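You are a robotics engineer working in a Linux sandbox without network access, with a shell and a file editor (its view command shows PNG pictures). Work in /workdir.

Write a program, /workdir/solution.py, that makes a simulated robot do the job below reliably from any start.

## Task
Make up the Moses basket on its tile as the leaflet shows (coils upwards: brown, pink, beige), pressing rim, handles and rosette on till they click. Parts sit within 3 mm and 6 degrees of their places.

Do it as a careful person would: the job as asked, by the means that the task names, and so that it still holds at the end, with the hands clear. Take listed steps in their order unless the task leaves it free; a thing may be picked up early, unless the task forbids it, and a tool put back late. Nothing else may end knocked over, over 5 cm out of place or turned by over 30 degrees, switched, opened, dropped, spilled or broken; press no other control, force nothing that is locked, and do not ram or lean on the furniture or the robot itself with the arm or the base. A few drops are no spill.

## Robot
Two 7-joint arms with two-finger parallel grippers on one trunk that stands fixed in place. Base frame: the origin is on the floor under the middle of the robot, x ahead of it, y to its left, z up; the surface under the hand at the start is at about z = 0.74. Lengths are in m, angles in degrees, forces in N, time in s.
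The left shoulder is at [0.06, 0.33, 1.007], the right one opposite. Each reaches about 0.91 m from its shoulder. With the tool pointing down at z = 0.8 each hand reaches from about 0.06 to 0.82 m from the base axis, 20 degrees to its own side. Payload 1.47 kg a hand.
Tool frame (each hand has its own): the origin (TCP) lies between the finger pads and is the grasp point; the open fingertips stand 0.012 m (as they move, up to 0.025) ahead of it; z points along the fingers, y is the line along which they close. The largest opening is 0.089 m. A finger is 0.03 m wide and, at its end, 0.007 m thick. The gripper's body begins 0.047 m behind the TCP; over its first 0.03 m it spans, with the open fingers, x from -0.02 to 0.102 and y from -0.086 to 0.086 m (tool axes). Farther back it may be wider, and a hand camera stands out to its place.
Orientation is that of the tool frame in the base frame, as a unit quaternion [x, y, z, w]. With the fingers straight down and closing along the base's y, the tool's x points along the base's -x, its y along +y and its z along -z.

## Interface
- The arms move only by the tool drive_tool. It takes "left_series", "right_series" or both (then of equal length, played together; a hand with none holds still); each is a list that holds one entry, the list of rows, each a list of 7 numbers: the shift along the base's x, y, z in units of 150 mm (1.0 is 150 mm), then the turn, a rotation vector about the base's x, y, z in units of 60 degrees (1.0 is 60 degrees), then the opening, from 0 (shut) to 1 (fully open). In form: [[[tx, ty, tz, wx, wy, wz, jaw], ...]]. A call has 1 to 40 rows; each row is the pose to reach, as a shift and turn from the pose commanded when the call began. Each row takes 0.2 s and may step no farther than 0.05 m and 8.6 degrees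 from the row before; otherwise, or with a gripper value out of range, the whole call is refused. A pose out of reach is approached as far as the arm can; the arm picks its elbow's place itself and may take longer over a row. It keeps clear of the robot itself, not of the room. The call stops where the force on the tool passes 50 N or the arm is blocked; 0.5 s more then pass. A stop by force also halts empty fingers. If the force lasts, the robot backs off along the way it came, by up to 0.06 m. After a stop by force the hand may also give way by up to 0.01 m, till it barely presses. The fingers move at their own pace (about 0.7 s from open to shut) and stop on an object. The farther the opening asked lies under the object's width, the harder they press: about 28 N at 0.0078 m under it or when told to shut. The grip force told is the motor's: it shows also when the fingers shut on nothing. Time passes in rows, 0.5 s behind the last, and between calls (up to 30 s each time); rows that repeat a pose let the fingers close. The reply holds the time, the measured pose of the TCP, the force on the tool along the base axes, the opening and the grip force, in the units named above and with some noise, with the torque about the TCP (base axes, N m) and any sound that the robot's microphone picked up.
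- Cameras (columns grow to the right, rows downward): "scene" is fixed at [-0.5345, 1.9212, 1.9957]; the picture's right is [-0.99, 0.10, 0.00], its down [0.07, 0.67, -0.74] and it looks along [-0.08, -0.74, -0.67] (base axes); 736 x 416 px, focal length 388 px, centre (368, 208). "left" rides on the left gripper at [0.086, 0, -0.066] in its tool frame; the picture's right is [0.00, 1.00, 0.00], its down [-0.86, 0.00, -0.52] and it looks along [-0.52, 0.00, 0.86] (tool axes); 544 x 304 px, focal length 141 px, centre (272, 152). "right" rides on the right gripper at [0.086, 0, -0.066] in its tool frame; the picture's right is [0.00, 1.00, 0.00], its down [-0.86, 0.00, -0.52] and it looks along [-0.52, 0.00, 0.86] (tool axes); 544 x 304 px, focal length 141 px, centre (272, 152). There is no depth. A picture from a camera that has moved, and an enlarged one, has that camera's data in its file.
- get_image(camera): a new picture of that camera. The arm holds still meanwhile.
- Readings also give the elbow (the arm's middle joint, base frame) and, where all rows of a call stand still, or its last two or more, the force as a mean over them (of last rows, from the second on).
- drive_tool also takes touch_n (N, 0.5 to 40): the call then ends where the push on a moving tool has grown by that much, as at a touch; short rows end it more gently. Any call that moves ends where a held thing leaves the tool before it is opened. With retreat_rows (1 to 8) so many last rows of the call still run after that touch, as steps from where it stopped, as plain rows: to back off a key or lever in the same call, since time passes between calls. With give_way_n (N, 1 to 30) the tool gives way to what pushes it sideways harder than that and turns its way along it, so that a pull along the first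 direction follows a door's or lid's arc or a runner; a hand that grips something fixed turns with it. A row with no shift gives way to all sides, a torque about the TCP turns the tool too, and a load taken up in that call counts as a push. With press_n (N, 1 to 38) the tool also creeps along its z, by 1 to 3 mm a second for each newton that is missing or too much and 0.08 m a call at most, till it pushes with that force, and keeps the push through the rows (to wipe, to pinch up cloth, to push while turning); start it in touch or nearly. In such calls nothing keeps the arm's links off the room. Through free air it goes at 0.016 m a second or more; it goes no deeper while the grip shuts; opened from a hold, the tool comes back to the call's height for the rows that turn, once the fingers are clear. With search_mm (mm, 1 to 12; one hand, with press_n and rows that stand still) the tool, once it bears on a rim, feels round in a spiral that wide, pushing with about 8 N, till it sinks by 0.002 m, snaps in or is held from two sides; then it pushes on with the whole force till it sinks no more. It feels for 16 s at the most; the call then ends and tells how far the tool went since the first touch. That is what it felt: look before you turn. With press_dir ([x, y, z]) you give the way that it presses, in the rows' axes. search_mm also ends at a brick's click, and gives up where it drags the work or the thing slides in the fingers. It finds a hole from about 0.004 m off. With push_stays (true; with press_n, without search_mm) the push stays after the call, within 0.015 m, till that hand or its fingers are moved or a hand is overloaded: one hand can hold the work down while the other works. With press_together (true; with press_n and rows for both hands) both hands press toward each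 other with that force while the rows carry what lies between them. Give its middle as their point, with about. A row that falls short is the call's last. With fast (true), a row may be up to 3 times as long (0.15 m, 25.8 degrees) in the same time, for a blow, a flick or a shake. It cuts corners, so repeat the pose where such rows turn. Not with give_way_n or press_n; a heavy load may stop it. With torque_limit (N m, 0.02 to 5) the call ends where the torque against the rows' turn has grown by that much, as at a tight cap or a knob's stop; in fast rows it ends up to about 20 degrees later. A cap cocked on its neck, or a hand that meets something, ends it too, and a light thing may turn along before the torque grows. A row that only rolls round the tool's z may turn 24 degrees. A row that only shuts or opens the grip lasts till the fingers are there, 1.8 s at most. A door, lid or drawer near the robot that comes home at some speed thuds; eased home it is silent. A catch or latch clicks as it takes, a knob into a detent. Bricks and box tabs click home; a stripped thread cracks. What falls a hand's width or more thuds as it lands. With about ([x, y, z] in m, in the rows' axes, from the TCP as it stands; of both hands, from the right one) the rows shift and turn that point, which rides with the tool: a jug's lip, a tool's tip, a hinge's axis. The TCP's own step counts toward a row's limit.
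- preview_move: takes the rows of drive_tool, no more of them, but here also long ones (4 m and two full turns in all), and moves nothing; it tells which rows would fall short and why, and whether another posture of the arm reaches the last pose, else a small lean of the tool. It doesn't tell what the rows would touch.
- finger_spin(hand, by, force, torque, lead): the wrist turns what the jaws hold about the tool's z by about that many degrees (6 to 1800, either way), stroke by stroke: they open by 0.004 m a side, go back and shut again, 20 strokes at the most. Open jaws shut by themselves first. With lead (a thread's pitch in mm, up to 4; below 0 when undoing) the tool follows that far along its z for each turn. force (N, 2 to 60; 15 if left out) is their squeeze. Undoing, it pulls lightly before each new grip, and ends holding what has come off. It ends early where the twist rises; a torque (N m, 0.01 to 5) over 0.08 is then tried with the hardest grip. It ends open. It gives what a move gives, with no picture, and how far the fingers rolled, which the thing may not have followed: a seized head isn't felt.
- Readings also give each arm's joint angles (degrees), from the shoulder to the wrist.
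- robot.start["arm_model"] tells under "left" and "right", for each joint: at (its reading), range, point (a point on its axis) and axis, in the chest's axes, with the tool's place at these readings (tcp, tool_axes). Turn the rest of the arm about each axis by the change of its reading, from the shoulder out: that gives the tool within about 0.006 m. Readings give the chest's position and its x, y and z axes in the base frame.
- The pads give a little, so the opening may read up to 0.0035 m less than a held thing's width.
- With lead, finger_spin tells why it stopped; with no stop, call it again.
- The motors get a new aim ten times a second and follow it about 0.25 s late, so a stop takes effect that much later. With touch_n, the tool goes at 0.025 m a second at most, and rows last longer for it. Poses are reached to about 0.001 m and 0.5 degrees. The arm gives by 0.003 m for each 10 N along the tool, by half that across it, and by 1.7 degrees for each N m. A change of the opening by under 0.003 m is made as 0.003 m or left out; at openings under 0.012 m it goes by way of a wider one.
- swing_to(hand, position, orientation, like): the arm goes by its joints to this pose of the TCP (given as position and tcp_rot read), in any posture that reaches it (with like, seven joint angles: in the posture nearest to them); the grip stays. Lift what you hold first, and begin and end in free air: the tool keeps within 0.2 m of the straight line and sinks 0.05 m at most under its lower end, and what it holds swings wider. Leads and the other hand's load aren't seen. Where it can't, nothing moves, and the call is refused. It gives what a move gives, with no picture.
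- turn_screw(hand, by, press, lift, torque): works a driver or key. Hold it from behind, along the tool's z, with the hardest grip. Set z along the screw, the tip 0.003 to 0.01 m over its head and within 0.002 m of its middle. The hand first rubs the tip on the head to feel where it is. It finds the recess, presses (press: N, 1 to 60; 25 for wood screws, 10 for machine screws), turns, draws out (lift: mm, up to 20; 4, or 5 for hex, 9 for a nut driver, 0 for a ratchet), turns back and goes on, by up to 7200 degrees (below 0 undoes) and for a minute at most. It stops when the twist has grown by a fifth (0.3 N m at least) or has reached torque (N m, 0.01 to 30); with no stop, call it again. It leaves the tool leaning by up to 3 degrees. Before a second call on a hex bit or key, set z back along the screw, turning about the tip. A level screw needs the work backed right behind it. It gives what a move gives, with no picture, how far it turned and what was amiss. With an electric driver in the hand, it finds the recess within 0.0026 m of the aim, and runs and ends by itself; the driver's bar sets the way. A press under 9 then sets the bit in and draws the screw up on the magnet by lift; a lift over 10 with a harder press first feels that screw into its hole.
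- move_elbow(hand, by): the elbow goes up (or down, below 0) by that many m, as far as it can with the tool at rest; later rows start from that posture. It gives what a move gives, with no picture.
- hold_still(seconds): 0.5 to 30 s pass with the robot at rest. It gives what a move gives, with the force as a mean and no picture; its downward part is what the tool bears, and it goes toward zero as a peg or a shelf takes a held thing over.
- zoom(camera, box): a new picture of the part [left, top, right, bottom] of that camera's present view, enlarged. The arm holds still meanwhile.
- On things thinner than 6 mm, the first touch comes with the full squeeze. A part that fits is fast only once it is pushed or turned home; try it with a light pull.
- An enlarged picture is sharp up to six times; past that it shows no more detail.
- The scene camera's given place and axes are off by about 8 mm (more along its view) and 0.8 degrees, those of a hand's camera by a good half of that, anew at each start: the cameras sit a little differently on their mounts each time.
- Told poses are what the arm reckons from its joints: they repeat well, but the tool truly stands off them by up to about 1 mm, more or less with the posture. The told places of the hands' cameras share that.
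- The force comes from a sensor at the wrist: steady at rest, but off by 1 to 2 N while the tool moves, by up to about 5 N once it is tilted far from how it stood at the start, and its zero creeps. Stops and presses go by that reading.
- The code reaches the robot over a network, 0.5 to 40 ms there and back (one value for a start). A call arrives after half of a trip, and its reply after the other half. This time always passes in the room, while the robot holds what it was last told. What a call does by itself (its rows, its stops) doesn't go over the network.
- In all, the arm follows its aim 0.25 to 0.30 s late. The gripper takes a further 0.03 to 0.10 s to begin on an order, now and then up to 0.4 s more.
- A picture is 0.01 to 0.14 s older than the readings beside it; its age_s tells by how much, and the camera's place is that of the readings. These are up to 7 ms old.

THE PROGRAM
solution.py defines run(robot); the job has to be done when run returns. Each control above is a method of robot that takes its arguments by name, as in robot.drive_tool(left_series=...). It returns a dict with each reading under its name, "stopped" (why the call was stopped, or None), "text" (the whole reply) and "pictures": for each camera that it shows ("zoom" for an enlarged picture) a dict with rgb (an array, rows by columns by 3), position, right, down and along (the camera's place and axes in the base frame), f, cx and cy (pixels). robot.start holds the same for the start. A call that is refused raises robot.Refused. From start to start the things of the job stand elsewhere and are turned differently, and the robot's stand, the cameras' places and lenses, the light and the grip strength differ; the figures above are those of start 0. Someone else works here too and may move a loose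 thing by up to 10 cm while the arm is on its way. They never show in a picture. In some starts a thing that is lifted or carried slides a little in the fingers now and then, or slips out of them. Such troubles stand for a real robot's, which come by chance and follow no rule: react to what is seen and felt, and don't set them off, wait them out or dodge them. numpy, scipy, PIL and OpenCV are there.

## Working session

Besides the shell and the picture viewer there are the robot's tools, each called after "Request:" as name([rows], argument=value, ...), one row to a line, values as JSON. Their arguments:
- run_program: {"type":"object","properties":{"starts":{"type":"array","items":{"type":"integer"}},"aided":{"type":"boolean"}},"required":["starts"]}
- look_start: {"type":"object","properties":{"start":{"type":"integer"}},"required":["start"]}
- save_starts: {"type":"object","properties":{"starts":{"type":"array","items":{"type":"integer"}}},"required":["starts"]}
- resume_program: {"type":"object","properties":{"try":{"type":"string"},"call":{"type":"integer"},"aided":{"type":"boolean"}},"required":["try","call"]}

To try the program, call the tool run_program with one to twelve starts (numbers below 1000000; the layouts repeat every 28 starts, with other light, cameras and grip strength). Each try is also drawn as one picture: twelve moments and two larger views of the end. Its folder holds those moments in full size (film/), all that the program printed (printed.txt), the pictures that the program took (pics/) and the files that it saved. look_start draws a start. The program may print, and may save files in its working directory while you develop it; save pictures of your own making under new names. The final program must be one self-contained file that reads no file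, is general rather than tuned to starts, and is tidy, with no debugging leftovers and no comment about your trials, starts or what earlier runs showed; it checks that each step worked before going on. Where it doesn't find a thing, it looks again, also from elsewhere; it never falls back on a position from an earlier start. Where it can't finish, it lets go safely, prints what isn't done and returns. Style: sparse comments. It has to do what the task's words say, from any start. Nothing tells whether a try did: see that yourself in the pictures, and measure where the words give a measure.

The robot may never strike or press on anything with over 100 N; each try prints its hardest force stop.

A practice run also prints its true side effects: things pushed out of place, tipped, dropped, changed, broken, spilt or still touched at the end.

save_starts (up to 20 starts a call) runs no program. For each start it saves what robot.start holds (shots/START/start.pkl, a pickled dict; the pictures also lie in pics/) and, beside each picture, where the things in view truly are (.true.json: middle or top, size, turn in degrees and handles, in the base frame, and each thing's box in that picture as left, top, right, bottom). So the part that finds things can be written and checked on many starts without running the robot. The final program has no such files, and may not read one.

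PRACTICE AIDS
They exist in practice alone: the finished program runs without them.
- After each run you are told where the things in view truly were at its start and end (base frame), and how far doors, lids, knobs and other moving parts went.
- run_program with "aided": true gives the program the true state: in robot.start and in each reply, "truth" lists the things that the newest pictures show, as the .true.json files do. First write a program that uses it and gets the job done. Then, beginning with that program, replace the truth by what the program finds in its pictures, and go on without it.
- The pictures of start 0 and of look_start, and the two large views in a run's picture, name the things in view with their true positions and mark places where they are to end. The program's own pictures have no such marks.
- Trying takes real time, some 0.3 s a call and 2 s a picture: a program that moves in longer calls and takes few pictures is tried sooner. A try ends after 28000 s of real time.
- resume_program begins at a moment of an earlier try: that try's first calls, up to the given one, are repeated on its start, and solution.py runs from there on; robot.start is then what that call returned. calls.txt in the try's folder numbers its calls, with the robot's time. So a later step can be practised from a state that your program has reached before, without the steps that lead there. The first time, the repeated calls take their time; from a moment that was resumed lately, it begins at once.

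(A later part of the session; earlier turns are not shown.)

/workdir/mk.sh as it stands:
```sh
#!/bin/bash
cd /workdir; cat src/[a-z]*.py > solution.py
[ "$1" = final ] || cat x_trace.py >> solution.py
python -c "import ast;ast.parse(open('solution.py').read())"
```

```bash
cd /workdir && ./mk.sh && python lint.py | head -30; wc -l src/*.py solution.py
```

```text
unused r in oval
unused tangent in find_edges
unused lines in find_edges
unused own in find_edges
unused T in errors
unused s in edges
unused to_camera in known_scene
unused only in calibrate
unused flat in pinches
unused held in bodies
unused tool in fitters
unused others in spots
unused point in tamp
undefined RESUME in _resume
undefined experiment in _resume
never used __getattr__
    81 src/a_head.py
    28 src/b2_gripper.py
    62 src/b_kin.py
   124 src/c_shapes.py
   194 src/d_vision.py
   401 src/e_parts.py
   156 src/f_hand.py
    92 src/g_grips.py
   217 src/h_plan.py
   781 src/i_job.py
  2266 solution.py
  4402 total
```

```bash
cd /workdir && cat src/i_job.py
```

```text
# ---------------------------------------------------------------- getting about and looking

HOLDING = 0.7
SIDES = [(270, 12, 0.2, -6), (180, -15, 0.22, -12), (90, 12, 0.2, -6), (180, 15, 0.2, -4), (20, 5, 0.2, -6)]
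CLOSE_SIDES = [(270, 0, 0.15, 0), (180, -25, 0.16, -6), (90, 0, 0.15, 0), (180, 10, 0.15, 0)]
ABOVE = [(180, -31, 0.17, 0)]
TILE_SIDES = [(270, 0, 0.17, 0), (270, -10, 0.15, -20), (180, -25, 0.16, -6),
              (180, 0, 0.17, 0), (90, -15, 0.28, -16), (90, 0, 0.17, 0)]


def lose(part, why):
    part.lost, part.placed = True, False
    return Trouble(f'the {part.name} {why}')


class Looker(Scene):
    def __init__(self, robot):
        super().__init__([Hand(robot, 'right'), Hand(robot, 'left')])
        self.rounds = 0

    def go(self, hand, target):
        for _ in range(2):
            path = self.route(hand, target)
            if path:
                done = hand.drive(path)
            else:
                hand.rise(0.95)
                done = hand.swing(hand.raised(target, 0.95)) and hand.line(target)
            self.check_hold(hand)
            if done:
                return
        raise Trouble(f'the {hand.side} arm did not get where it should')

    def park(self, hand):
        if gap(hand.aim, hand.home)[0] > 0.01:
            hand.rise(0.97)
            if not hand.swing(hand.home):
                self.go(hand, hand.home)

    def use(self, hand):
        for other in self.hands:
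            if other is not hand:
                self.park(other)

    def check_hold(self, hand):
        if hand.load and hand.squeeze < HOLDING / 2:
            (part, held), hand.load = hand.load, None
            part.pose = hand.pose @ held
            raise lose(part, 'slipped out')

    def overview(self):
        """Pictures of the whole bench, each time from other places."""
        aside = 0.03 * np.array([np.sin(2.4 * self.rounds), np.sin(1.3 * self.rounds)])
        self.rounds += 1
        pictures, rows = [], [0.38, 0.56, 0.73]
        for hand, columns in zip(self.hands[::-1], ((0.31,), (-0.41, -0.06))):
            self.use(hand)
            hand.rise(0.97)
            hand.asked = WIDEST
            hand.line(hand.aim)
            for y in columns:
                for x in rows:
                    point = np.r_[np.add((x, y), aside), 0.75]
                    if hand.swing(camera_view(point, 180, -15, 0.33, -16)):
                        hand.rest()
                        pictures.append((hand, hand.look(point, 0.31)))
                rows.reverse()
        return pictures

    def around(self, point, span, sides, hand=None):
        """Pictures of a point from several sides, each given as for camera_view."""
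        hand = hand or min(self.hands, key=lambda h: np.linalg.norm(point - h.chain.shoulder))
        self.use(hand)
        hand.rise(0.87)
        hand.asked, pictures, things = WIDEST, [], self.things()
        for yaw, pitch, distance, aside in sides:
            views = (camera_view(point, yaw + more, pitch + lean, distance, aside)
                     for lean in (0, 15, -15, -30, -45) for more in (0, 30, -30, 60, -60))
            view = next((T for T in views if self.fits(T, WIDEST, WIDEST, things, 0.015, 0.015) and hand.reaches(T)), None)
            if view is not None:
                self.go(hand, view)
                pictures.append(hand.look(point, span))
        return pictures

    def find_tile(self, pictures, board):
        """Of the white patches on the board, the one that has the tile's edges."""
        slab_, found = Part('tile', TILE, 'white', (0, 0, 0)), [(0.15, None)]
        for picture in pictures:
            for score, pose in spot(slab_, picture, Bench(board), 1):
                quality = fit(TILE, pose, [picture], (5, 5, 5, 0.01, 0.01, 5), (8, 5, 3, 2), only=('marble',))[1]
                found.append((score * quality, slab_.nearest(pose, board)))
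        return max(found, key=lambda r: r[0])[1]

    def begin(self):
        """Finds the bench and the parts, and how the cameras sit on their mounts."""
        for _ in range(3):
            views = self.overview()
            pictures = [picture for _, picture in views]
            board = find_board(pictures, 0.75)
            tile = None if board is None else self.find_tile(pictures, board)
            if tile is not None:
                self.bench = Bench(board, tile)
                if all(self.true_up(hand) for hand in self.hands):
                    break
        else:
            raise Trouble('the tile was not found')
        for hand, picture in views:
            picture.camera = shift(*hand.bias) @ picture.told @ hand.fix
        board = find_board(pictures, self.bench.tile[2, 3] + TILE.low[2])
        board = self.bench.board if board is None else board
        board = fit(BOARD, board, pictures, (5, 5, 0.01, 0.01, 0.01, 1), (8, 5, 3, 2), only=('green',))[0]
        self.bench = Bench(board, self.bench.tile)
        self.survey(pictures)

    def true_up(self, hand):
        """Calibrates a hand's camera on the tile, and feels how high the tile is."""
        first = hand is self.hands[0]
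        pictures = self.around(self.bench.tile[:3, 3], 0.19, TILE_SIDES, hand)
        if len(pictures) < 3:
            return False
        hand.fix, tile, quality = calibrate(pictures, self.bench.tile, (5 if first else 0.5) * MM)
        places = [tile @ shift(x, -0.03) @ down(180) for x in (0, -0.03, -0.055)]
        place = next((T for T in places if hand.reaches(lifted(T, 0.024), lifted(T, 0.08))), None)
        if quality > 0.6 and place is not None:
            hand.fix, tile, quality = calibrate(pictures, at_height(tile, self.feel(hand, place)), 0.1 * MM)
        if first:
            self.bench.tile = tile
        elif quality > 0.6:
            more = np.clip(self.bench.tile[:3, 3] - tile[:3, 3], -3 * MM, 3 * MM)
            hand.bias, hand.aim = hand.bias + more, shift(*more) @ hand.aim
            hand.rest()
        return quality > 0.6

    def feel(self, hand, place):
        """The height of a surface, by a touch with the fingertips."""
        hand.asked = 0.02
        above = lifted(place, fingertip(hand.asked) + 0.006)
        self.go(hand, lifted(above, 0.05))
        hand.line(above)
        if hand.line(lifted(above, -0.012), 0.5 * MM, touch_n=3, settle=0):
            raise Trouble('the tile was not felt')
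        hand.rest()
        z = hand.pose[2, 3] - fingertip(hand.opening)
        hand.line(lifted(above, 0.06))
        return z

    def survey(self, pictures=None, but=None):
        """Finds the parts that are still loose."""
        pictures = pictures or [picture for _, picture in self.overview()]
        known = [part for part in self.parts if part.placed or part is but]
        loose = [part for part in self.parts if part not in known]
        taken = [footprint(part.shape, part.pose) for part in known]
        for part, pose in zip(loose, sort_out(loose, pictures, self.bench, taken)):
            part.pose, part.lost = pose, pose is None

    def trace(self, part, pose, pictures, slack, reaches):
        """Fits a loose part's outline. A white one off the board shows faintly, and what shows counts double."""
        others = self.bodies(part)
        found = [fit(part.shape, pose, pictures, slack, reaches, others)]
        if part.colour == 'white' and (self.bench.height(apply(pose, part.shape.points)) != self.bench.board[2, 3]).any():
            pose, quality = fit(part.shape, pose, [tinted(p, part, self.bench) for p in pictures], slack, reaches, others)
            found.append((pose, min(2 * quality, 0.6 + 0.2 * quality)))
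        return max(found, key=lambda r: r[1])

    def refine(self, part, pose, pictures):
        """Fits a loose part's outline, lying flat if that suits; gives the quality and the pose."""
        reaches = (4, 2.5, 1.5, 1, 0.8)
        best, quality = self.trace(part, pose, pictures, (3, 3, 1.5, 4, 4, 8), reaches)
        flat = self.bench.settle(part, best)
        if flat is not None:
            flat, other = self.trace(part, flat, pictures, (3, 3, 0.1, 0.2, 0.2, 8), reaches[1:])
            if other > quality - 0.12:
                best, quality = part.nearest(flat, best), max(quality, other)
        if part.shape is RIM:
            best = rim_way(best, pictures)
        return quality, best

    def spots(self, part, picture):
        """Where a picture shows something like a part lying flat, apart from the other parts."""
        others = [footprint(*body) for body in self.bodies(part)]
        return [pose for score, pose in spot(part, picture, self.bench, 4)
                if score > 0.35 and not any(overlap(footprint(part.shape, pose), area) for area in others)]

    def sight(self, hand, part):
        """Looks for a part about where it was last seen."""
        span = 2 * part.shape.radius + 0.06

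        def tries():
            picture = hand.look(part.middle(), span)
            yield picture, [part.pose] + self.spots(part, picture)[:2]
            for pose in self.spots(part, hand.look(part.middle(), 0.3)):
                yield hand.look(part.middle(pose), span), [pose]

        for picture, poses in tries():
            quality, pose = max((self.refine(part, T, [picture]) for T in poses), key=lambda r: r[0])
            if quality > 0.6:
                part.pose = part.nearest(pose, part.pose)
                return picture
        raise lose(part, 'is not where it was')

    def locate(self, part, pictures, near):
        """The pose that several pictures give a part that may have fallen anyhow near a point, or None."""
        poses = guesses(part, pictures, self.bench, self.bodies(part), near)
        poses += [pose for picture in pictures[:3] for pose in self.spots(part, picture)[:2]]
        found = [(None, 0.55)]
        if np.linalg.norm(near - self.bench.tile[:3, 3]) < 0.12:
            pose, quality = self.on_seat(part, pictures)
            found.append((pose, quality + (0.2 if part.name == 'pillow' else 0.1)))
            poses += [self.seat(part) @ shift(z=0.012) @ turn('y', lean) for lean in (20, -20)]
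        for pose in poses:
            pose, quality = self.trace(part, pose, pictures, (4, 4, 4, 10, 10, 10), (4, 2.5, 1.5, 1))
            found.append((pose, quality - 0.04 * max(self.bench.sunk(part, pose) / MM - 2, 0)
                          - 0.04 * (35 < part.askew(pose) < 145)))
        pose = max(found, key=lambda r: r[1])[0]
        return rim_way(pose, pictures) if part.shape is RIM and pose is not None else pose

    def hunt(self, part, near):
        """Looks for a part from several sides round a point, and for a small one again from close by."""
        near = np.r_[near[:2], min(near[2], self.bench.tile[2, 3] + 0.015)]
        pictures = self.around(near, 0.26, SIDES)
        if len(pictures) < 2:
            return False
        if np.linalg.norm(near - self.bench.tile[:3, 3]) < 0.06:
            self.check_tile(pictures)
        pose = self.locate(part, pictures, near)
        if pose is not None and part.shape.radius < 0.02:
            pictures = self.around(part.middle(pose), 0.09, CLOSE_SIDES)
            pose = self.locate(part, pictures, part.middle(pose)) if len(pictures) > 1 else pose
        if pose is None:
            return False
        part.pose, part.lost = part.nearest(pose, self.seat(part)), False
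        part.placed = self.seated(part, pose)
        part.clicked &= part.placed
        if part.placed and not part.bedding:
            part.pose = self.seat(part)
        return True

    def on_seat(self, part, pictures):
        """Pose and quality of a part's outline, if it is taken to lie level at the height of its seat."""
        return fit(part.shape, self.seat(part), pictures, (2, 2, 0.02, 0.05, 0.05, 3), others=self.bodies(part),
                   only=('wood',) if part.shape is HOOD else None)

    def seated(self, part, pose):
        """Whether a pose is that of the part's seat; bedding need only lie flat near it."""
        off = self.off_seat(part, pose)
        distance, angle = gap(off, np.eye(4))
        if part.bedding:
            return distance < 9 * MM and angle < 30 and tilt_of(off) < 6 and off[2, 3] < 3 * MM
        return distance < 3 * MM and angle < 6

    def find(self, part):
        """Looks for a lost part where it was, then all over the bench, then at the basket."""
        if part.pose is not None and self.hunt(part, part.middle()):
            return
        self.survey()
        if not (part.pose is not None and self.hunt(part, part.middle())
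                or self.hunt(part, self.bench.tile[:3, 3])):
            raise lose(part, 'was not found')

    def carry_along(self, motion):
        self.bench.tile = motion @ self.bench.tile
        for part in self.parts:
            if part.placed:
                part.pose = motion @ part.pose

    def follow(self, hand):
        """Measures anew, with this hand's camera, what the next part goes on; tells whether it is there."""
        built = self.built()
        others = [(hand.load[0].shape, hand.pose @ hand.load[1])] if hand.load else []
        if len(built) >= 5:
            (shape, pose), others = joined(built[:5]), others + built[5:]
        else:
            (shape, pose), others = built[-1] if built else (TILE, self.bench.tile), others + built[:-1]
        picture = hand.look(apply(pose, shape.middle), 0.14 if built else 0.22)
        seen, quality = fit(shape, pose, [picture], (2, 2, 0.01, 0.01, 0.01, 2), others=others,
                            only=None if built else ('marble',))
        if quality > 0.45:
            self.carry_along(seen @ inv(pose))
        return quality > 0.45

    def check_tile(self, pictures):
        """Measures the tile anew, with the basket on it; tells whether it is there."""
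        tile, quality = fit(TILE, self.bench.tile, pictures, (5, 5, 0.01, 0.01, 0.01, 5), (8, 4, 2, 1, 0.8),
                            self.built(), ('marble',))
        if quality > 0.6 and gap(tile, self.bench.tile)[0] + 0.001 * gap(tile, self.bench.tile)[1] > 2 * MM:
            self.carry_along(tile @ inv(self.bench.tile))
        return quality > 0.6

    def find_basket(self):
        """Looks for the tile where it was, else all over the bench, and sees whether the lining is still on it."""
        close = self.around(self.bench.tile[:3, 3], 0.2, SIDES[:3])
        if not self.check_tile(close):
            tile = self.find_tile([picture for _, picture in self.overview()], self.bench.board)
            if tile is not None:
                self.carry_along(at_height(tile, self.bench.tile[2, 3]) @ inv(self.bench.tile))
            close = self.around(self.bench.tile[:3, 3], 0.2, SIDES[:3])
            if not self.check_tile(close):
                raise Trouble('the tile was not found')
        if len(self.built()) == 1 and self.on_seat(self.parts[0], close)[1] < 0.4:
            lose(self.parts[0], 'has come off')


# ---------------------------------------------------------------- the job
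< truncated lines 304-477 >
...  part.lost = True

    # ---- moving a part with shut fingers

    def fingers_down(self, hand, tool, depth=0.0, force=2.0):
        """Brings the shut fingers down to a pose and on by some depth; tells whether they met nothing."""
        self.use(hand)
        hand.asked = 0.0
        self.go(hand, lifted(tool, 0.03))
        return hand.line(hand.creep(lifted(tool, 0.005), 0.006) @ lifted(tool, -depth), MM, touch_n=force)

    def push(self, part):
        """Pushes a part to where it has more room."""
        self.failed, way = [], self.plan_push(part)
        if way:
            hand, tool, motion = way
            self.fingers_down(hand, tool)
            if hand.pose[2, 3] < tool[2, 3] + 2.5 * MM:
                hand.line(motion @ lifted(hand.aim, 0.5 * MM), 0.003, touch_n=6)
                part.pose = motion @ part.pose
            hand.line(lifted(hand.aim, 0.05), 0.01)

    def wedged(self, part):
        """Whether a ring or the mattress has stuck on its way down the lining."""
        off, lowest = self.off_seat(part), apply(part.pose, part.shape.points)[:, 2].min() - self.bench.tile[2, 3]
        return (part in self.parts[1:6] and np.linalg.norm(off[:2, 3]) < 0.005 and gap(off, np.eye(4))[1] < 40
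                and off[2, 3] > 0 and lowest < (LINING_TOP - 1.5) * MM)

    def tamp(self, part):
        """Pushes down the high end of a part that has stuck."""
        seat, top, off = self.seat(part), part.shape.high[2], self.off_seat(part)
        places = [(0.02, 0), (0.02, 180)] if part.bedding else [(0.06, 0), (0.06, 180), (0.038, 90), (0.038, -90)]
        rise, out, yaw = max((apply(off @ turn('z', yaw), (out, 0, 0))[2], out, yaw) for out, yaw in places)
        point = apply(seat @ turn('z', yaw), (out, 0, top + rise))
        starts = [fingers_at(point, yaw_of(seat) + yaw + about) for about in (180, 0)]
        way = self.stroke(starts, shift(z=-rise), self.things(part), 0.3 * MM)
        if way:
            self.fingers_down(*way, rise, 6.0 + 6 * self.touched.count(part))
            way[0].line(lifted(way[1], 0.04), 0.01)
            self.inspect(way[0], part)

    def coax(self, part):
        """Draws the quilt or the pillow onto its seat with the fingertips pressed lightly on it."""
        seat, middle = self.seat(part), part.middle()
        motion = level(*part.middle(seat)[:2], 0, 1.4 * wrap(yaw_of(seat) - yaw_of(part.pose), 180)) @ shift(*-middle[:2])
        points = apply(part.pose, [(x * MM, y * MM, part.shape.high[2]) for x, y in COAXING])
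        starts = [fingers_at(point, yaw_of(seat) + about) for point in points for about in (180, 0)]
        way = self.stroke(starts, motion, self.things(part), 0.0)
        if way:
            hand, tool = way
            if not self.fingers_down(hand, tool, 0.003):
                hand.line(lifted(hand.aim, -MM), settle=0)
                hand.drive(between(hand.aim, motion @ hand.aim, 0.002))
            hand.line(lifted(hand.aim, 0.004), 0.002, settle=0)
            hand.line(lifted(hand.aim, 0.045), 0.01)
            self.inspect(hand, part)

    # ---- passing a handle from hand to hand

    def meeting(self, giver, taker):
        """Where one hand can hold out a handle, and the handle's pose there."""
        part, held = giver.load
        grip, things = fitting_grips(part)[0], self.things()
        for rise, x, y, yaw in itertools.product((0.06, 0.09, 0.13), (0.40, 0.44, 0.36), (0, 0.08, -0.08),
                                                 (0, 20, -20)):
            give = shift(x, y, self.bench.table + rise) @ down(yaw - 90 * giver.outward, 35)
            for pose in part.alike(give @ held):
                take = pose @ grip.tool
                if (giver.reaches(give) and taker.reaches(take, take @ shift(z=-0.08))
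                        and self.fits(give, 0.028, 0.04, things, 0.01, 0.01)
                        and self.fits(take, 0.0, 0.02, things, 0.01, 0.01)):
                    return give, pose
        raise Trouble('there is no room to pass a handle over')

    def hand_over(self, giver):
        """Passes a handle, taken flat by its beads, to the other hand, which takes it by its arch."""
        taker = next(hand for hand in self.hands if hand is not giver)
        part = giver.load[0]
        grip = fitting_grips(part)[0]
        give, pose = self.meeting(giver, taker)
        self.go(giver, give)
        taker.asked = 0.06
        self.go(taker, lifted(pose @ grip.tool @ shift(z=-0.08), 0.1))
        taker.line(pose @ grip.tool @ shift(z=-0.04))
        try:
            giver.rest()
            self.gauge(giver)
            pose = part.nearest(giver.pose @ giver.load[1], pose)
            picture = taker.look(part.middle(pose), 0.05)
            seen, quality = fit(HANDLE, pose, [picture], (1, 1, 1, 1, 1, 1), only=('brown',))
            part.pose = seen if quality > 0.7 else pose
            taker.asked, tool = grip.wide, part.pose @ grip.tool
            taker.line(tool @ shift(z=-0.022))
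            taker.line(tool, 0.002, touch_n=3)
            self.close(taker, part, grip)
        except Trouble:
            taker.line(taker.aim @ shift(z=-0.04))
            self.park(taker)
            raise
        self.let_go(giver, 0.012)
        giver.line(giver.aim @ shift(z=-0.05), 0.02)
        self.park(giver)
        return taker

    # ---- fitting a part

    def fitting_pose(self, hand):
        """The tool's pose with the held part on its seat."""
        part, held = hand.load
        seat = self.seat(part)
        return min((T @ inv(held) for T in part.alike(seat)), key=lambda T: gap(T, seat @ down(180))[1])

    def fit_on(self, hand):
        """Lowers the held part by sight. Where it meets a pin's tip, that tells its height and it tries close by."""
        part = hand.load[0]
        over = part.entry + (0.016 if part.bedding else 0.007)
        self.go(hand, lifted(self.fitting_pose(hand), over + 0.007))
        hand.snapped, stops, slack = False, [], (0.7, 0.5, 1.0, 0.7, 4, 1.5)
        for x, y, yaw in SEARCH:
            hand.line(lifted(self.fitting_pose(hand), over), 0.005)
            picture = self.gauge(hand, slack)
            if not self.follow(hand) and not self.sure:
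                self.shaken = True
                raise Trouble('the basket has moved')
            self.sight_pins(hand, picture)
            self.check_slide(hand)
            seat = self.seat(part)
            if self.lower(hand, seat @ level(x * MM, y * MM, 0, yaw) @ inv(seat) @ self.fitting_pose(hand)):
                return self.release(hand)
            stops.append(hand.pose[2, 3])
            error = (at_height(hand.pose, max(stops[-3:])) @ hand.load[1] - seat)[2, 3] - part.entry
            if error > -0.5 * MM or len(stops) > 2:
                hand.load, slack = (part, shift(z=error) @ hand.load[1]), (2, 0.5, 0.05, 0.7, 4, 1.5)
            hand.line(lifted(hand.aim, 0.005), 0.002, settle=0)
        raise Trouble(f'the {part.name} does not go on')

    def sight_pins(self, hand, picture):
        """Measures the rim's pins that the held part goes on."""
        (part, held), rim = hand.load, self.parts[4]
        if part.pins:
            others = [body for body in self.built() if body[0] is not RIM] + [(part.shape, picture.tool @ held)]
            seen, quality = fit(part.pins, rim.pose, [picture], (1.5, 1.5, 0.01, 0.01, 0.01, 1), (2, 1.2, 0.8, 0.8), others)
            if quality > 0.7:
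                self.carry_along(seen @ inv(rim.pose))

    def check_slide(self, hand):
        """A part that has slid in the fingers is taken anew, unless a touch can tell how far."""
        part, held = hand.load
        distance, angle = gap(held @ hand.grip.tool, np.eye(4))
        slid = part.bedding and gap(held, hand.first_hold)[0] > 1.5 * MM
        if (slid or angle > 15 or distance > 0.009) and self.retaken.count(part) < 2:
            self.retaken.append(part)
            raise Trouble(f'the {part.name} has slid in the fingers')

    def lower(self, hand, target):
        """Lowers the held part till it touches; tells whether it has gone on. A coil that tips is left to slide."""
        part = hand.load[0]
        start, end = lifted(target, part.entry + 0.002), lifted(target, part.entry - 0.0055 if part.coil else -0.002)
        if part.bedding:
            end = at_height(target, self.bench.tile[2, 3] + (PIN_TOP + 1.5) * MM + fingertip(hand.opening))
            start = at_height(start, max(start[2, 3], end[2, 3] + MM))
        arrived = hand.line(hand.creep(start) @ end, MM, touch_n=2.0)
        self.check_hold(hand)
        if arrived and not part.bedding:
            self.gauge(hand, (0.5, 0.5, 4, 0.7, 4, 1.5))
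        if arrived and part.coil and tilt_of(hand.pose @ hand.load[1]) < 1.5:
            hand.line(lifted(hand.aim, target[2, 3] - end[2, 3]), MM, touch_n=2.0)
        short = (hand.pose @ hand.load[1])[2, 3] - self.seat(part)[2, 3]
        self.note('short', round(short / MM, 1), 'of', round(part.entry / MM, 1), 'off',
                  (inv(self.seat(part)) @ hand.pose @ hand.load[1])[:2, 3] / MM)
        return short < part.entry - (0.004 if part.bedding else 0.0012 if part.coil else 0.0025) or arrived and part.bedding

    def release(self, hand):
        part = hand.load[0]
        if part.shape is HANDLE:
            hand.press()
        self.let_go(hand)
        part.clicked, self.sure = hand.snapped, False
        part.pose = self.seat(part)
        hand.line(lifted(hand.aim, 0.045), 0.008)
        self.inspect(hand, part)

    def press_home(self, part):
        """Presses on a part till it clicks: on the rim's four middle pins, on the rosette, or holding a handle."""
        grip = {RIM: Grip(0, 13.2, 45), ROSETTE: Grip(0, 11.5, 0), HANDLE: fitting_grips(part)[0]}[part.shape]
        hand = min(self.fitters(part), key=lambda h: gap(h.aim, part.pose)[0])
        if gap(hand.aim, part.pose)[0] > 0.1:
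            self.use(hand)
            self.go(hand, lifted(self.seat(part) @ grip.tool, 0.05))
            self.inspect(hand, part)
        tool = min((T @ grip.tool for T in part.alike(part.pose)), key=lambda T: gap(T, self.seat(part) @ grip.tool)[1])
        hand.asked, hand.snapped = grip.wide if part.shape is HANDLE else grip.width, False
        hand.line(lifted(tool, 0.025))
        if part.shape is HANDLE:
            hand.line(hand.creep(lifted(tool, 0.02), 0.004) @ tool, 0.002, touch_n=3)
            hand.jaws(0.0)
            hand.press()
            hand.jaws(grip.wide)
        elif not hand.line(hand.creep(lifted(tool, 0.005), 0.004) @ lifted(tool, -0.003), 0.0007, touch_n=3):
            hand.press()
        part.clicked = hand.snapped
        hand.line(lifted(hand.aim, 0.04), 0.008)
        self.inspect(hand, part)

    def inspect(self, hand, part):
        """Checks that a part lies on its seat."""
        hand.jaws(WIDEST)
        part.placed = False
        if len(self.built()) >= 5:
            self.follow(hand)
        seat, span = self.seat(part), 2 * part.shape.radius + 0.025
        pictures = [hand.look(part.middle(seat), span)]
        if part.bedding:
            pictures += self.around(part.middle(seat), span, ABOVE, hand)
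        pose, quality = self.on_seat(part, pictures)
        free, better = fit(part.shape, pose, pictures, (3, 3, 5, 8, 8, 4), (5, 3, 2, 1.2, 0.8), self.bodies(part))
        self.note('seated', part.name, self.off_seat(part, pose)[:3, 3] / MM, np.degrees(rotvec(self.off_seat(part, pose))), quality, better)
        enough = 0.35 if part.bedding else 0.5 if part.shape in (HOOD, HANDLE, ROSETTE) else 0.6
        good = quality > enough and self.seated(part, pose) and (better < quality + 0.2 or self.seated(part, free))
        part.pose, part.placed = pose if good and part.bedding else seat, True
        if not (good or part.clicked):
            raise lose(part, 'is not on its seat')

    def astray(self, part, share=0.55):
        """Whether the quilt or the pillow lies off its seat by over some share of what the leaflet allows."""
        if part not in self.parts[6:8] or not part.placed:
            return False
        distance, angle = gap(self.off_seat(part), np.eye(4))
        return distance > share * 3 * MM or angle > share * 6

    def audit(self):
        """Looks whether all that stands on the rim is still there."""
        pictures = self.around(self.parts[4].middle(), 0.13, CLOSE_SIDES[:3])
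        for part in self.parts[8:]:
            pose, quality = self.on_seat(part, pictures)
            self.note('audit', part.name, self.off_seat(part, pose)[:3, 3] / MM, quality)
            if quality < 0.4 or not self.seated(part, pose):
                lose(part, 'has come off')

    def note(self, *words):
        pass

    def empty_hands(self):
        for hand in self.hands:
            if hand.load:
                self.lay_down(hand)

    def step(self):
        """Does the next thing that the leaflet's first unfinished part needs."""
        self.empty_hands()
        if self.shaken:
            self.find_basket()
            self.shaken, self.sure = False, True
        part = self.unfinished()[0]
        if part.lost:
            self.find(part)
        if self.astray(part) and self.touched.count(part) < 3:
            self.touched.append(part)
            self.coax(part)
        elif part.placed:
            if part.click and not part.clicked:
                self.press_home(part)
        elif self.wedged(part) and self.touched.count(part) < 4:
            self.touched.append(part)
            self.tamp(part)
        else:
            hand, ready = self.take(part)
            if ready:
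                self.fit_on(self.hand_over(hand) if hand.grip is PASSING_GRIP else hand)

    def unfinished(self):
        return [part for part in self.parts if not part.placed or part.click and not part.clicked
                or self.astray(part) and self.touched.count(part) < 3]

    def work(self):
        tries, why = {part: 0 for part in self.parts}, 'it would not go'
        while self.unfinished():
            part = self.unfinished()[0]
            tries[part] += 1
            if tries[part] > 14:
                raise Trouble(why)
            try:
                self.step()
                if not self.unfinished():
                    self.audit()
            except Trouble as trouble:
                why = trouble
                self.note('TROUBLE', trouble)


def run(robot):
    job = Job(robot)
    try:
        job.begin()
        job.work()
        for part in job.parts:
            if job.astray(part, 1.0):
                print(f'Not done: the {part.name} lies off its place')
    except Trouble as trouble:
        print('Not done:', ', '.join(part.name for part in job.unfinished()), '-', trouble)
    for step in [job.empty_hands] + [lambda hand=hand: job.park(hand) for hand in job.hands]:
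        try:
            step()
        except Trouble as trouble:
            print('While clearing away,', trouble)
```

```bash
cd /workdir && cat src/a_head.py src/b2_gripper.py src/f_hand.py src/g_grips.py
```

```text
"""Makes up the Moses basket on its tile, finding every part with the hand cameras."""
import copy
import itertools

import cv2
import numpy as np
from scipy import ndimage
from scipy.spatial import cKDTree
from scipy.spatial.transform import Rotation

MM = 0.001
UP = np.array([0.0, 0.0, 1.0])
inv = np.linalg.inv


class Trouble(Exception):
    """A step did not work out."""


# ---------------------------------------------------------------- poses (4x4)

def shift(x=0.0, y=0.0, z=0.0):
    T = np.eye(4)
    T[:3, 3] = x, y, z
    return T


def turn(axis, degrees):
    T = np.eye(4)
    T[:3, :3] = Rotation.from_euler(axis, degrees, degrees=True).as_matrix()
    return T


def twist(v):
    T = shift(*v[:3])
    T[:3, :3] = Rotation.from_rotvec(v[3:6]).as_matrix()
    return T


def apply(T, points):
    return np.asarray(points) @ T[:3, :3].T + T[:3, 3]


def rotvec(R):
    return Rotation.from_matrix(R[:3, :3]).as_rotvec()


def gap(A, B):
    """Distance in m and angle in degrees between two poses."""
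    return np.linalg.norm(A[:3, 3] - B[:3, 3]), np.degrees(np.linalg.norm(rotvec(inv(A) @ B)))


def yaw_of(T):
    return np.degrees(np.arctan2(T[1, 0], T[0, 0]))


def tilt_of(T):
    return np.degrees(np.arccos(np.clip(T[2, 2], -1, 1)))


def wrap(degrees, period=360.0):
    return (degrees + period / 2) % period - period / 2


def lifted(T, dz):
    return shift(z=dz) @ T


def at_height(T, z):
    return lifted(T, z - T[2, 3])


def level(x, y, z, yaw=0.0):
    return shift(x, y, z) @ turn('z', yaw)


def down(yaw=0.0, pitch=0.0):
    """Tool pointing down, its camera looking towards yaw; pitch leans the fingers that way."""
    return turn('z', yaw) @ turn('y', 180 - pitch)


MOUNT = shift(0.0863, 0.0, -0.0661) @ turn('y', -31.15) @ turn('z', 90)
WIDEST = 0.089


def fingertip(opening):
    """How far the fingertips stand ahead of the TCP; the linkage swings them forward as it shuts."""
    return np.sqrt(0.055 ** 2 - (opening / 2 - 0.0089) ** 2) - 0.03004


def gripper_boxes(shut, wide, margin=0.0, camera=False):
    """Boxes in the tool frame that hold the gripper at all openings from shut to wide."""
    tip = max(fingertip(shut), fingertip(wide))
    back = min(fingertip(shut), fingertip(wide))
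    boxes = []
    for x, y, z0, z1 in ((0.015, 0.007, back - 0.040, tip), (0.010, 0.0125, back - 0.040, tip - 0.005),
                         (0.016, 0.024, back - 0.058, tip - 0.037)):
        boxes += [((-x, shut / 2, z0), (x, wide / 2 + y, z1)), ((-x, -wide / 2 - y, z0), (x, -shut / 2, z1))]
    span = 0.05 + 0.4 * wide
    boxes += [((-0.016, -span, -0.08), (0.016, span, tip - 0.056))]
    if camera:
        boxes += [((-0.02, -0.055, -0.077), (0.104, 0.055, -0.047)), ((-0.045, -0.055, -0.25), (0.104, 0.055, -0.07))]
    return [(np.array(low) - margin, np.array(high) + margin) for low, high in boxes]


def box_corners(low, high):
    return np.array(np.meshgrid(*zip(low, high))).reshape(3, -1).T


# ---------------------------------------------------------------- one arm

GIVE = 0.7 * MM


def between(A, B, step=0.045, spin=0.0):
    """Poses from A to B in steps that a row allows, turning by spin degrees about the vertical on the way."""
    rest = rotvec(turn('z', -spin) @ B @ inv(A))
    way = B[:3, 3] - A[:3, 3]
    count = max(1, int(np.ceil(max(np.linalg.norm(way) / step,
                                   (abs(spin) + np.degrees(np.linalg.norm(rest))) / 8.0))))
    poses = []
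    for s in np.arange(1, count + 1) / count:
        T = turn('z', s * spin) @ twist(np.r_[0, 0, 0, s * rest]) @ A
        T[:3, 3] = A[:3, 3] + s * way
        poses.append(T)
    return poses


def camera_view(point, yaw, pitch, distance, aside=0.0):
    """Tool pose whose camera sees a point from this distance, aside degrees towards the fingers."""
    tool = down(yaw, pitch)
    ray = tool @ MOUNT @ turn('x', -aside)
    return shift(*(np.asarray(point) - ray[:3, 3] - distance * ray[:3, 2])) @ tool


class Hand:
    """aim is the pose last commanded, pose the one last read; load is a held part and its pose in the tool.

    fix is how the camera is off its mount, bias how this arm's reckoning is off the other's.
    """

    def __init__(self, robot, side):
        self.robot, self.side = robot, side
        self.outward = 1 if side == 'left' else -1
        self.chain = Chain(robot.start['arm_model'][side], np.array(robot.start['chest position']))
        self.home = shift(0.3, 0.035 + 0.415 * self.outward, 1.08) @ down(180)
        self.fix, self.bias, self.cast = np.eye(4), np.zeros(3), np.zeros(3)
        self.asked, self.snapped = WIDEST, False
        self.load = self.grip = self.first_hold = None
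        self.read(robot.start)
        self.aim = self.pose

    def read(self, reply):
        self.pose = shift(*(reply[self.side + '_position'] + self.bias))
        self.pose[:3, :3] = Rotation.from_quat(reply[self.side + '_tcp_rot']).as_matrix()
        self.opening = reply[self.side + '_opening']
        self.squeeze = reply[self.side + '_grasp_force']
        self.force = np.array(reply[self.side + '_contact_force'])
        self.joints = np.radians(reply[self.side + '_joint angles'])
        self.snapped |= any(word in reply.get('text', '') for word in ('snap', 'click'))
        self.reply = reply

    def reaches(self, *poses):
        return all(T[1, 3] * self.outward > 0.1 - 0.55 * T[0, 3] and self.chain.solve(T) is not None
                   for T in poses)

    def drive(self, poses, settle=2, **options):
        """Plays poses as rows; tells whether the hand got to the last one."""
        poses = list(poses) + list(poses[-1:]) * settle
        while poses:
            rows = []
            for T in poses[:40]:
                way, spin = T[:3, 3] - self.aim[:3, 3], np.degrees(rotvec(T @ inv(self.aim)))
                if np.linalg.norm(spin) > 165:
                    break
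                rows.append([*(way / 0.15).tolist(), *(spin / 60).tolist(), float(self.asked / WIDEST)])
            self.read(self.robot.drive_tool(**{self.side + '_series': [rows]}, **options))
            self.aim, poses = poses[len(rows) - 1], poses[len(rows):]
            distance, angle = gap(self.aim, self.pose)
            if (self.reply['stopped'] or 'out of reach' in self.reply['text'] or angle > 5
                    or distance > 0.015 + GIVE * np.linalg.norm(self.force)):
                self.aim = self.pose
                return False
        return True

    def line(self, target, step=0.045, **options):
        return self.drive(between(self.aim, target, step), **options)

    def raised(self, pose, height):
        """A pose lifted to some height at least, and drawn in as far as the arm needs."""
        pose = at_height(pose, max(pose[2, 3], height))
        inwards = (self.chain.shoulder - pose[:3, 3]) * (1, 1, 0)
        poses = (shift(*share * inwards) @ pose for share in np.arange(0, 0.3, 0.02))
        return next((T for T in poses if self.chain.solve(T, margin=4.0) is not None), pose)

    def rise(self, height):
        clear = self.raised(self.aim, min(height, self.aim[2, 3] + 0.04))
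        self.drive(between(self.aim, clear) + between(clear, self.raised(clear, height)))

    def creep(self, target, step=0.002):
        """Goes down to a pose, taking up on the way what the arm stands off sideways; gives that share."""
        self.line(lifted(target, 0.003), step)
        self.line(shift(*(target - self.pose)[:2, 3] * 0.7) @ target, step)
        return shift(*(self.aim - target)[:2, 3])

    def press(self):
        """Pushes straight down from a touch till something snaps. The arm bends outwards, which is taken up."""
        start, touch = self.aim, self.pose
        outwards = (start[:3, 3] - self.chain.shoulder) * (1, 1, 0)
        slant = UP + 0.33 * outwards / np.linalg.norm(outwards)
        for _ in range(20):
            step = 0.25 * MM * self.force * (1, 1, 0) - 2 * MM * slant
            if self.snapped or not self.line(shift(*step) @ self.aim, MM, settle=3) or self.force[2] > 41:
                break
            slid = self.pose[:3, 3] - touch[:3, 3]
            if np.linalg.norm(slid[:2]) > 0.003 or slid[2] < -0.008:
                break
        self.line(at_height(start, self.pose[2, 3]), 0.004, settle=3)

    def rest(self, seconds=0.5):
        self.read(self.robot.hold_still(seconds=seconds))

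    def spin_to(self, target):
        """The turn about the vertical that takes the wrist to a pose without meeting its end stop."""
        q = self.chain.solve(target, margin=3.0)
        if q is None:
            return None
        bearing = [np.arctan2(*(T[:3, 3] - self.chain.shoulder)[1::-1]) for T in (self.aim, target)]
        needed = np.degrees(bearing[1] - bearing[0] - self.chain.roll_sense * (q[6] - self.joints[6]))
        R = target @ inv(self.aim)
        return needed + wrap(np.degrees(np.arctan2(R[1, 0] - R[0, 1], R[0, 0] + R[1, 1])) - needed)

    def swing(self, target):
        """Goes by the joints into the elbow-up posture; for use in free air."""
        q = self.chain.solve(target, margin=3.0)
        if q is None:
            return False
        try:
            self.read(self.robot.swing_to(
                hand=self.side, position=(target[:3, 3] - self.bias).tolist(), like=np.degrees(q).tolist(),
                orientation=Rotation.from_matrix(target[:3, :3]).as_quat().tolist()))
        except self.robot.Refused:
            return False
        arrived = gap(target, self.pose)[0] < 0.003 and not self.reply['stopped']
        self.aim = target if arrived else self.pose
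        return arrived

    def jaws(self, opening):
        self.asked = float(np.clip(opening, 0.0, WIDEST))
        self.drive([self.aim], settle=1)

    def look(self, point, span):
        """An enlarged picture that shows about span m round a point."""
        local = apply(inv(self.pose @ MOUNT @ self.fix), point)
        whole = self.robot.start['pictures'][self.side]
        size = np.array(whole['rgb'].shape[1::-1])
        half = size / 2 / np.clip(size[1] * local[2] / (whole['f'] * span), 1.0, 6.0)
        middle = np.array([whole['cx'], whole['cy']]) + whole['f'] * local[:2] / max(local[2], 0.01)
        middle = np.clip(middle, half, size - half)
        reply = self.robot.zoom(camera=self.side, box=np.r_[middle - half, middle + half].tolist())
        picture = Picture(reply['pictures']['zoom'], self.fix, self.bias, self.opening, self.cast)
        self.cast = picture.cast
        return picture


# ---------------------------------------------------------------- grips

class Grip:
    """The tool's pose in a part's frame, the part's width there and the opening to come in with.

    Built in a frame, in mm: the pads meet at x and their lowest corner is at the height tips.
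    """

    def __init__(self, x, tips, width, pitch=0.0, spare=12.0, frame=turn('z', 180)):
        self.width, self.wide, self.pitch = width * MM, min((width + spare) * MM, WIDEST), pitch
        slope, depth = np.tan(np.radians(abs(pitch))) + 1e-9, max(-tips, 3.0)
        ahead = (min(30 / np.hypot(1, slope), (depth - 1.2 * np.hypot(1, slope)) / slope) - depth * slope) / 2
        side = 1 if pitch >= 0 else -1
        self.tool = (frame @ shift((x - side * ahead) * MM, 0, tips * MM) @ down(0, pitch)
                     @ shift(-side * 0.015, 0, -fingertip(self.width)))


def fitting_grips(part):
    """Upright grips, the camera at the foot end, that leave the fingers clear of the basket."""
    shape = part.shape
    width, top = 2 * shape.high[1] / MM, shape.high[2] / MM
    if shape is ROSETTE:
        return [Grip(0, 2.0, 12)]
    if shape is HANDLE:
        return [Grip(0, 10.8, 3.6, spare=10)]
    if shape is HOOD:
        return [Grip(2, 1.9, width)]
    if shape is LINING:
        return [Grip(0, 18.0, 44, spare=16)]
    if part.bedding:
        return [Grip(0, top - 6.0, width)]
    return [Grip(0, 1.5, width), Grip(0, 3.0, width, spare=7)]


PASSING_GRIP = Grip(-7, -3.0, 28.2, spare=8, frame=turn('y', -90) @ turn('x', 90))


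def pinches(part):
    """Where else a part can be pinched, the surest places first: (point, closing direction, width) in mm."""
    shape = part.shape
    length, width, top = 2 * shape.high[0] / MM, 2 * shape.high[1] / MM, shape.high[2] / MM
    along, across = np.eye(3)[:2]
    if shape is HANDLE:
        flat = np.cross(UP, part.pose[2, :3]) + 0.1 * across * (abs(part.pose[2, 2]) > 0.9)
        return [[((0, 0, 4.5), along, 28.2)], [((0, 0, 20), across, 3.6)],
                [((x, 0, 4.5), flat / np.linalg.norm(flat), 8.2) for x in (10, -10)]]
    if shape is ROSETTE:
        ways = [turn('z', yaw)[:3, 0] for yaw in range(0, 180, 10)]
        steepness = [abs(part.pose[2, :3] @ way) for way in ways]
        return [[((0, 0, 5.5), way, 12) for way, steep in zip(ways, steepness) if steep < min(steepness) + 0.1]]
    if shape is HOOD:
        return [[((0, 0, 4.5), across, width)],
                [((0, -2 * side, 9.5), turn('x', 8 * side)[:3, 1], 51.0) for side in (1, -1)]]
    if part.bedding:
        return [[((0, 0, top / 2), across, width)], [((0, 0, top / 2), along, length)]]
    a, b, z, width = (42.5, 20.5, 33, 44) if shape is LINING else (
        (length / 2 + 44.8) / 2, (width / 2 + 22.8) / 2, 4.0, width)
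    wall = []
    for t in np.radians(np.arange(0, 360, 30)):
        c, s = np.cos(t), np.sin(t)
        r = (abs(c) ** 2.4 + abs(s) ** 2.4) ** (-1 / 2.4)
        normal = np.array([np.sign(c) * abs(c) ** 1.4 / a, np.sign(s) * abs(s) ** 1.4 / b, 0])
        wall.append(((a * r * c, b * r * s, z), normal / np.linalg.norm(normal), width / 2 - 19))
    return [[((0, 0, z), across, width)], wall]


def loose_grips(part):
    """Any grip that will do to move a part from where it lies, the simplest first."""
    depths = {LINING: (9.0,), HANDLE: (3.6,), HOOD: (3.4, 2.6), ROSETTE: (4.6, 3.0)}.get(
        part.shape, (5.5, 3.5, 2.0) if part.bedding else (3.0, 1.5))
    for group, aside in itertools.product(pinches(part), (0, 7, -7, 3, -3, 11, -11)):
        for pitch in (0, -12, 12, -22, 22, -32, 30, -42, -55)[:1 if group[0][2] == 8.2 else 3 if aside else None]:
            for (point, closing, width), flip in itertools.product(group, (1, -1)):
                y = flip * part.pose[:3, :3] @ closing
                if abs(y[2]) < 0.55:
                    x = np.cross(y, UP) / np.linalg.norm(y[:2])
                    frame = shift(*apply(part.pose, np.array(point) * MM))
                    frame[:3, :3] = np.c_[x, y, np.cross(x, y)]
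                    for depth, spare in itertools.product(depths, (4.0,) if width == 8.2 else (12.0, 6.0)):
                        yield Grip(aside, -depth, width, pitch, spare, inv(part.pose) @ frame)


def righting(part, held):
    """How far a held part is still tipped at the tool's best pitch, and that pitch."""
    return min((part.askew(down(0, pitch) @ held), pitch) for pitch in range(-55, 31, 5))


def fingers_at(point, yaw, pitch=0.0):
    """Tool pose with the shut fingertips at a point: their middle, or if they lean their lower edge."""
    return shift(*point) @ down(yaw, pitch) @ shift(-0.015 * np.sign(pitch), 0, -fingertip(0))
```

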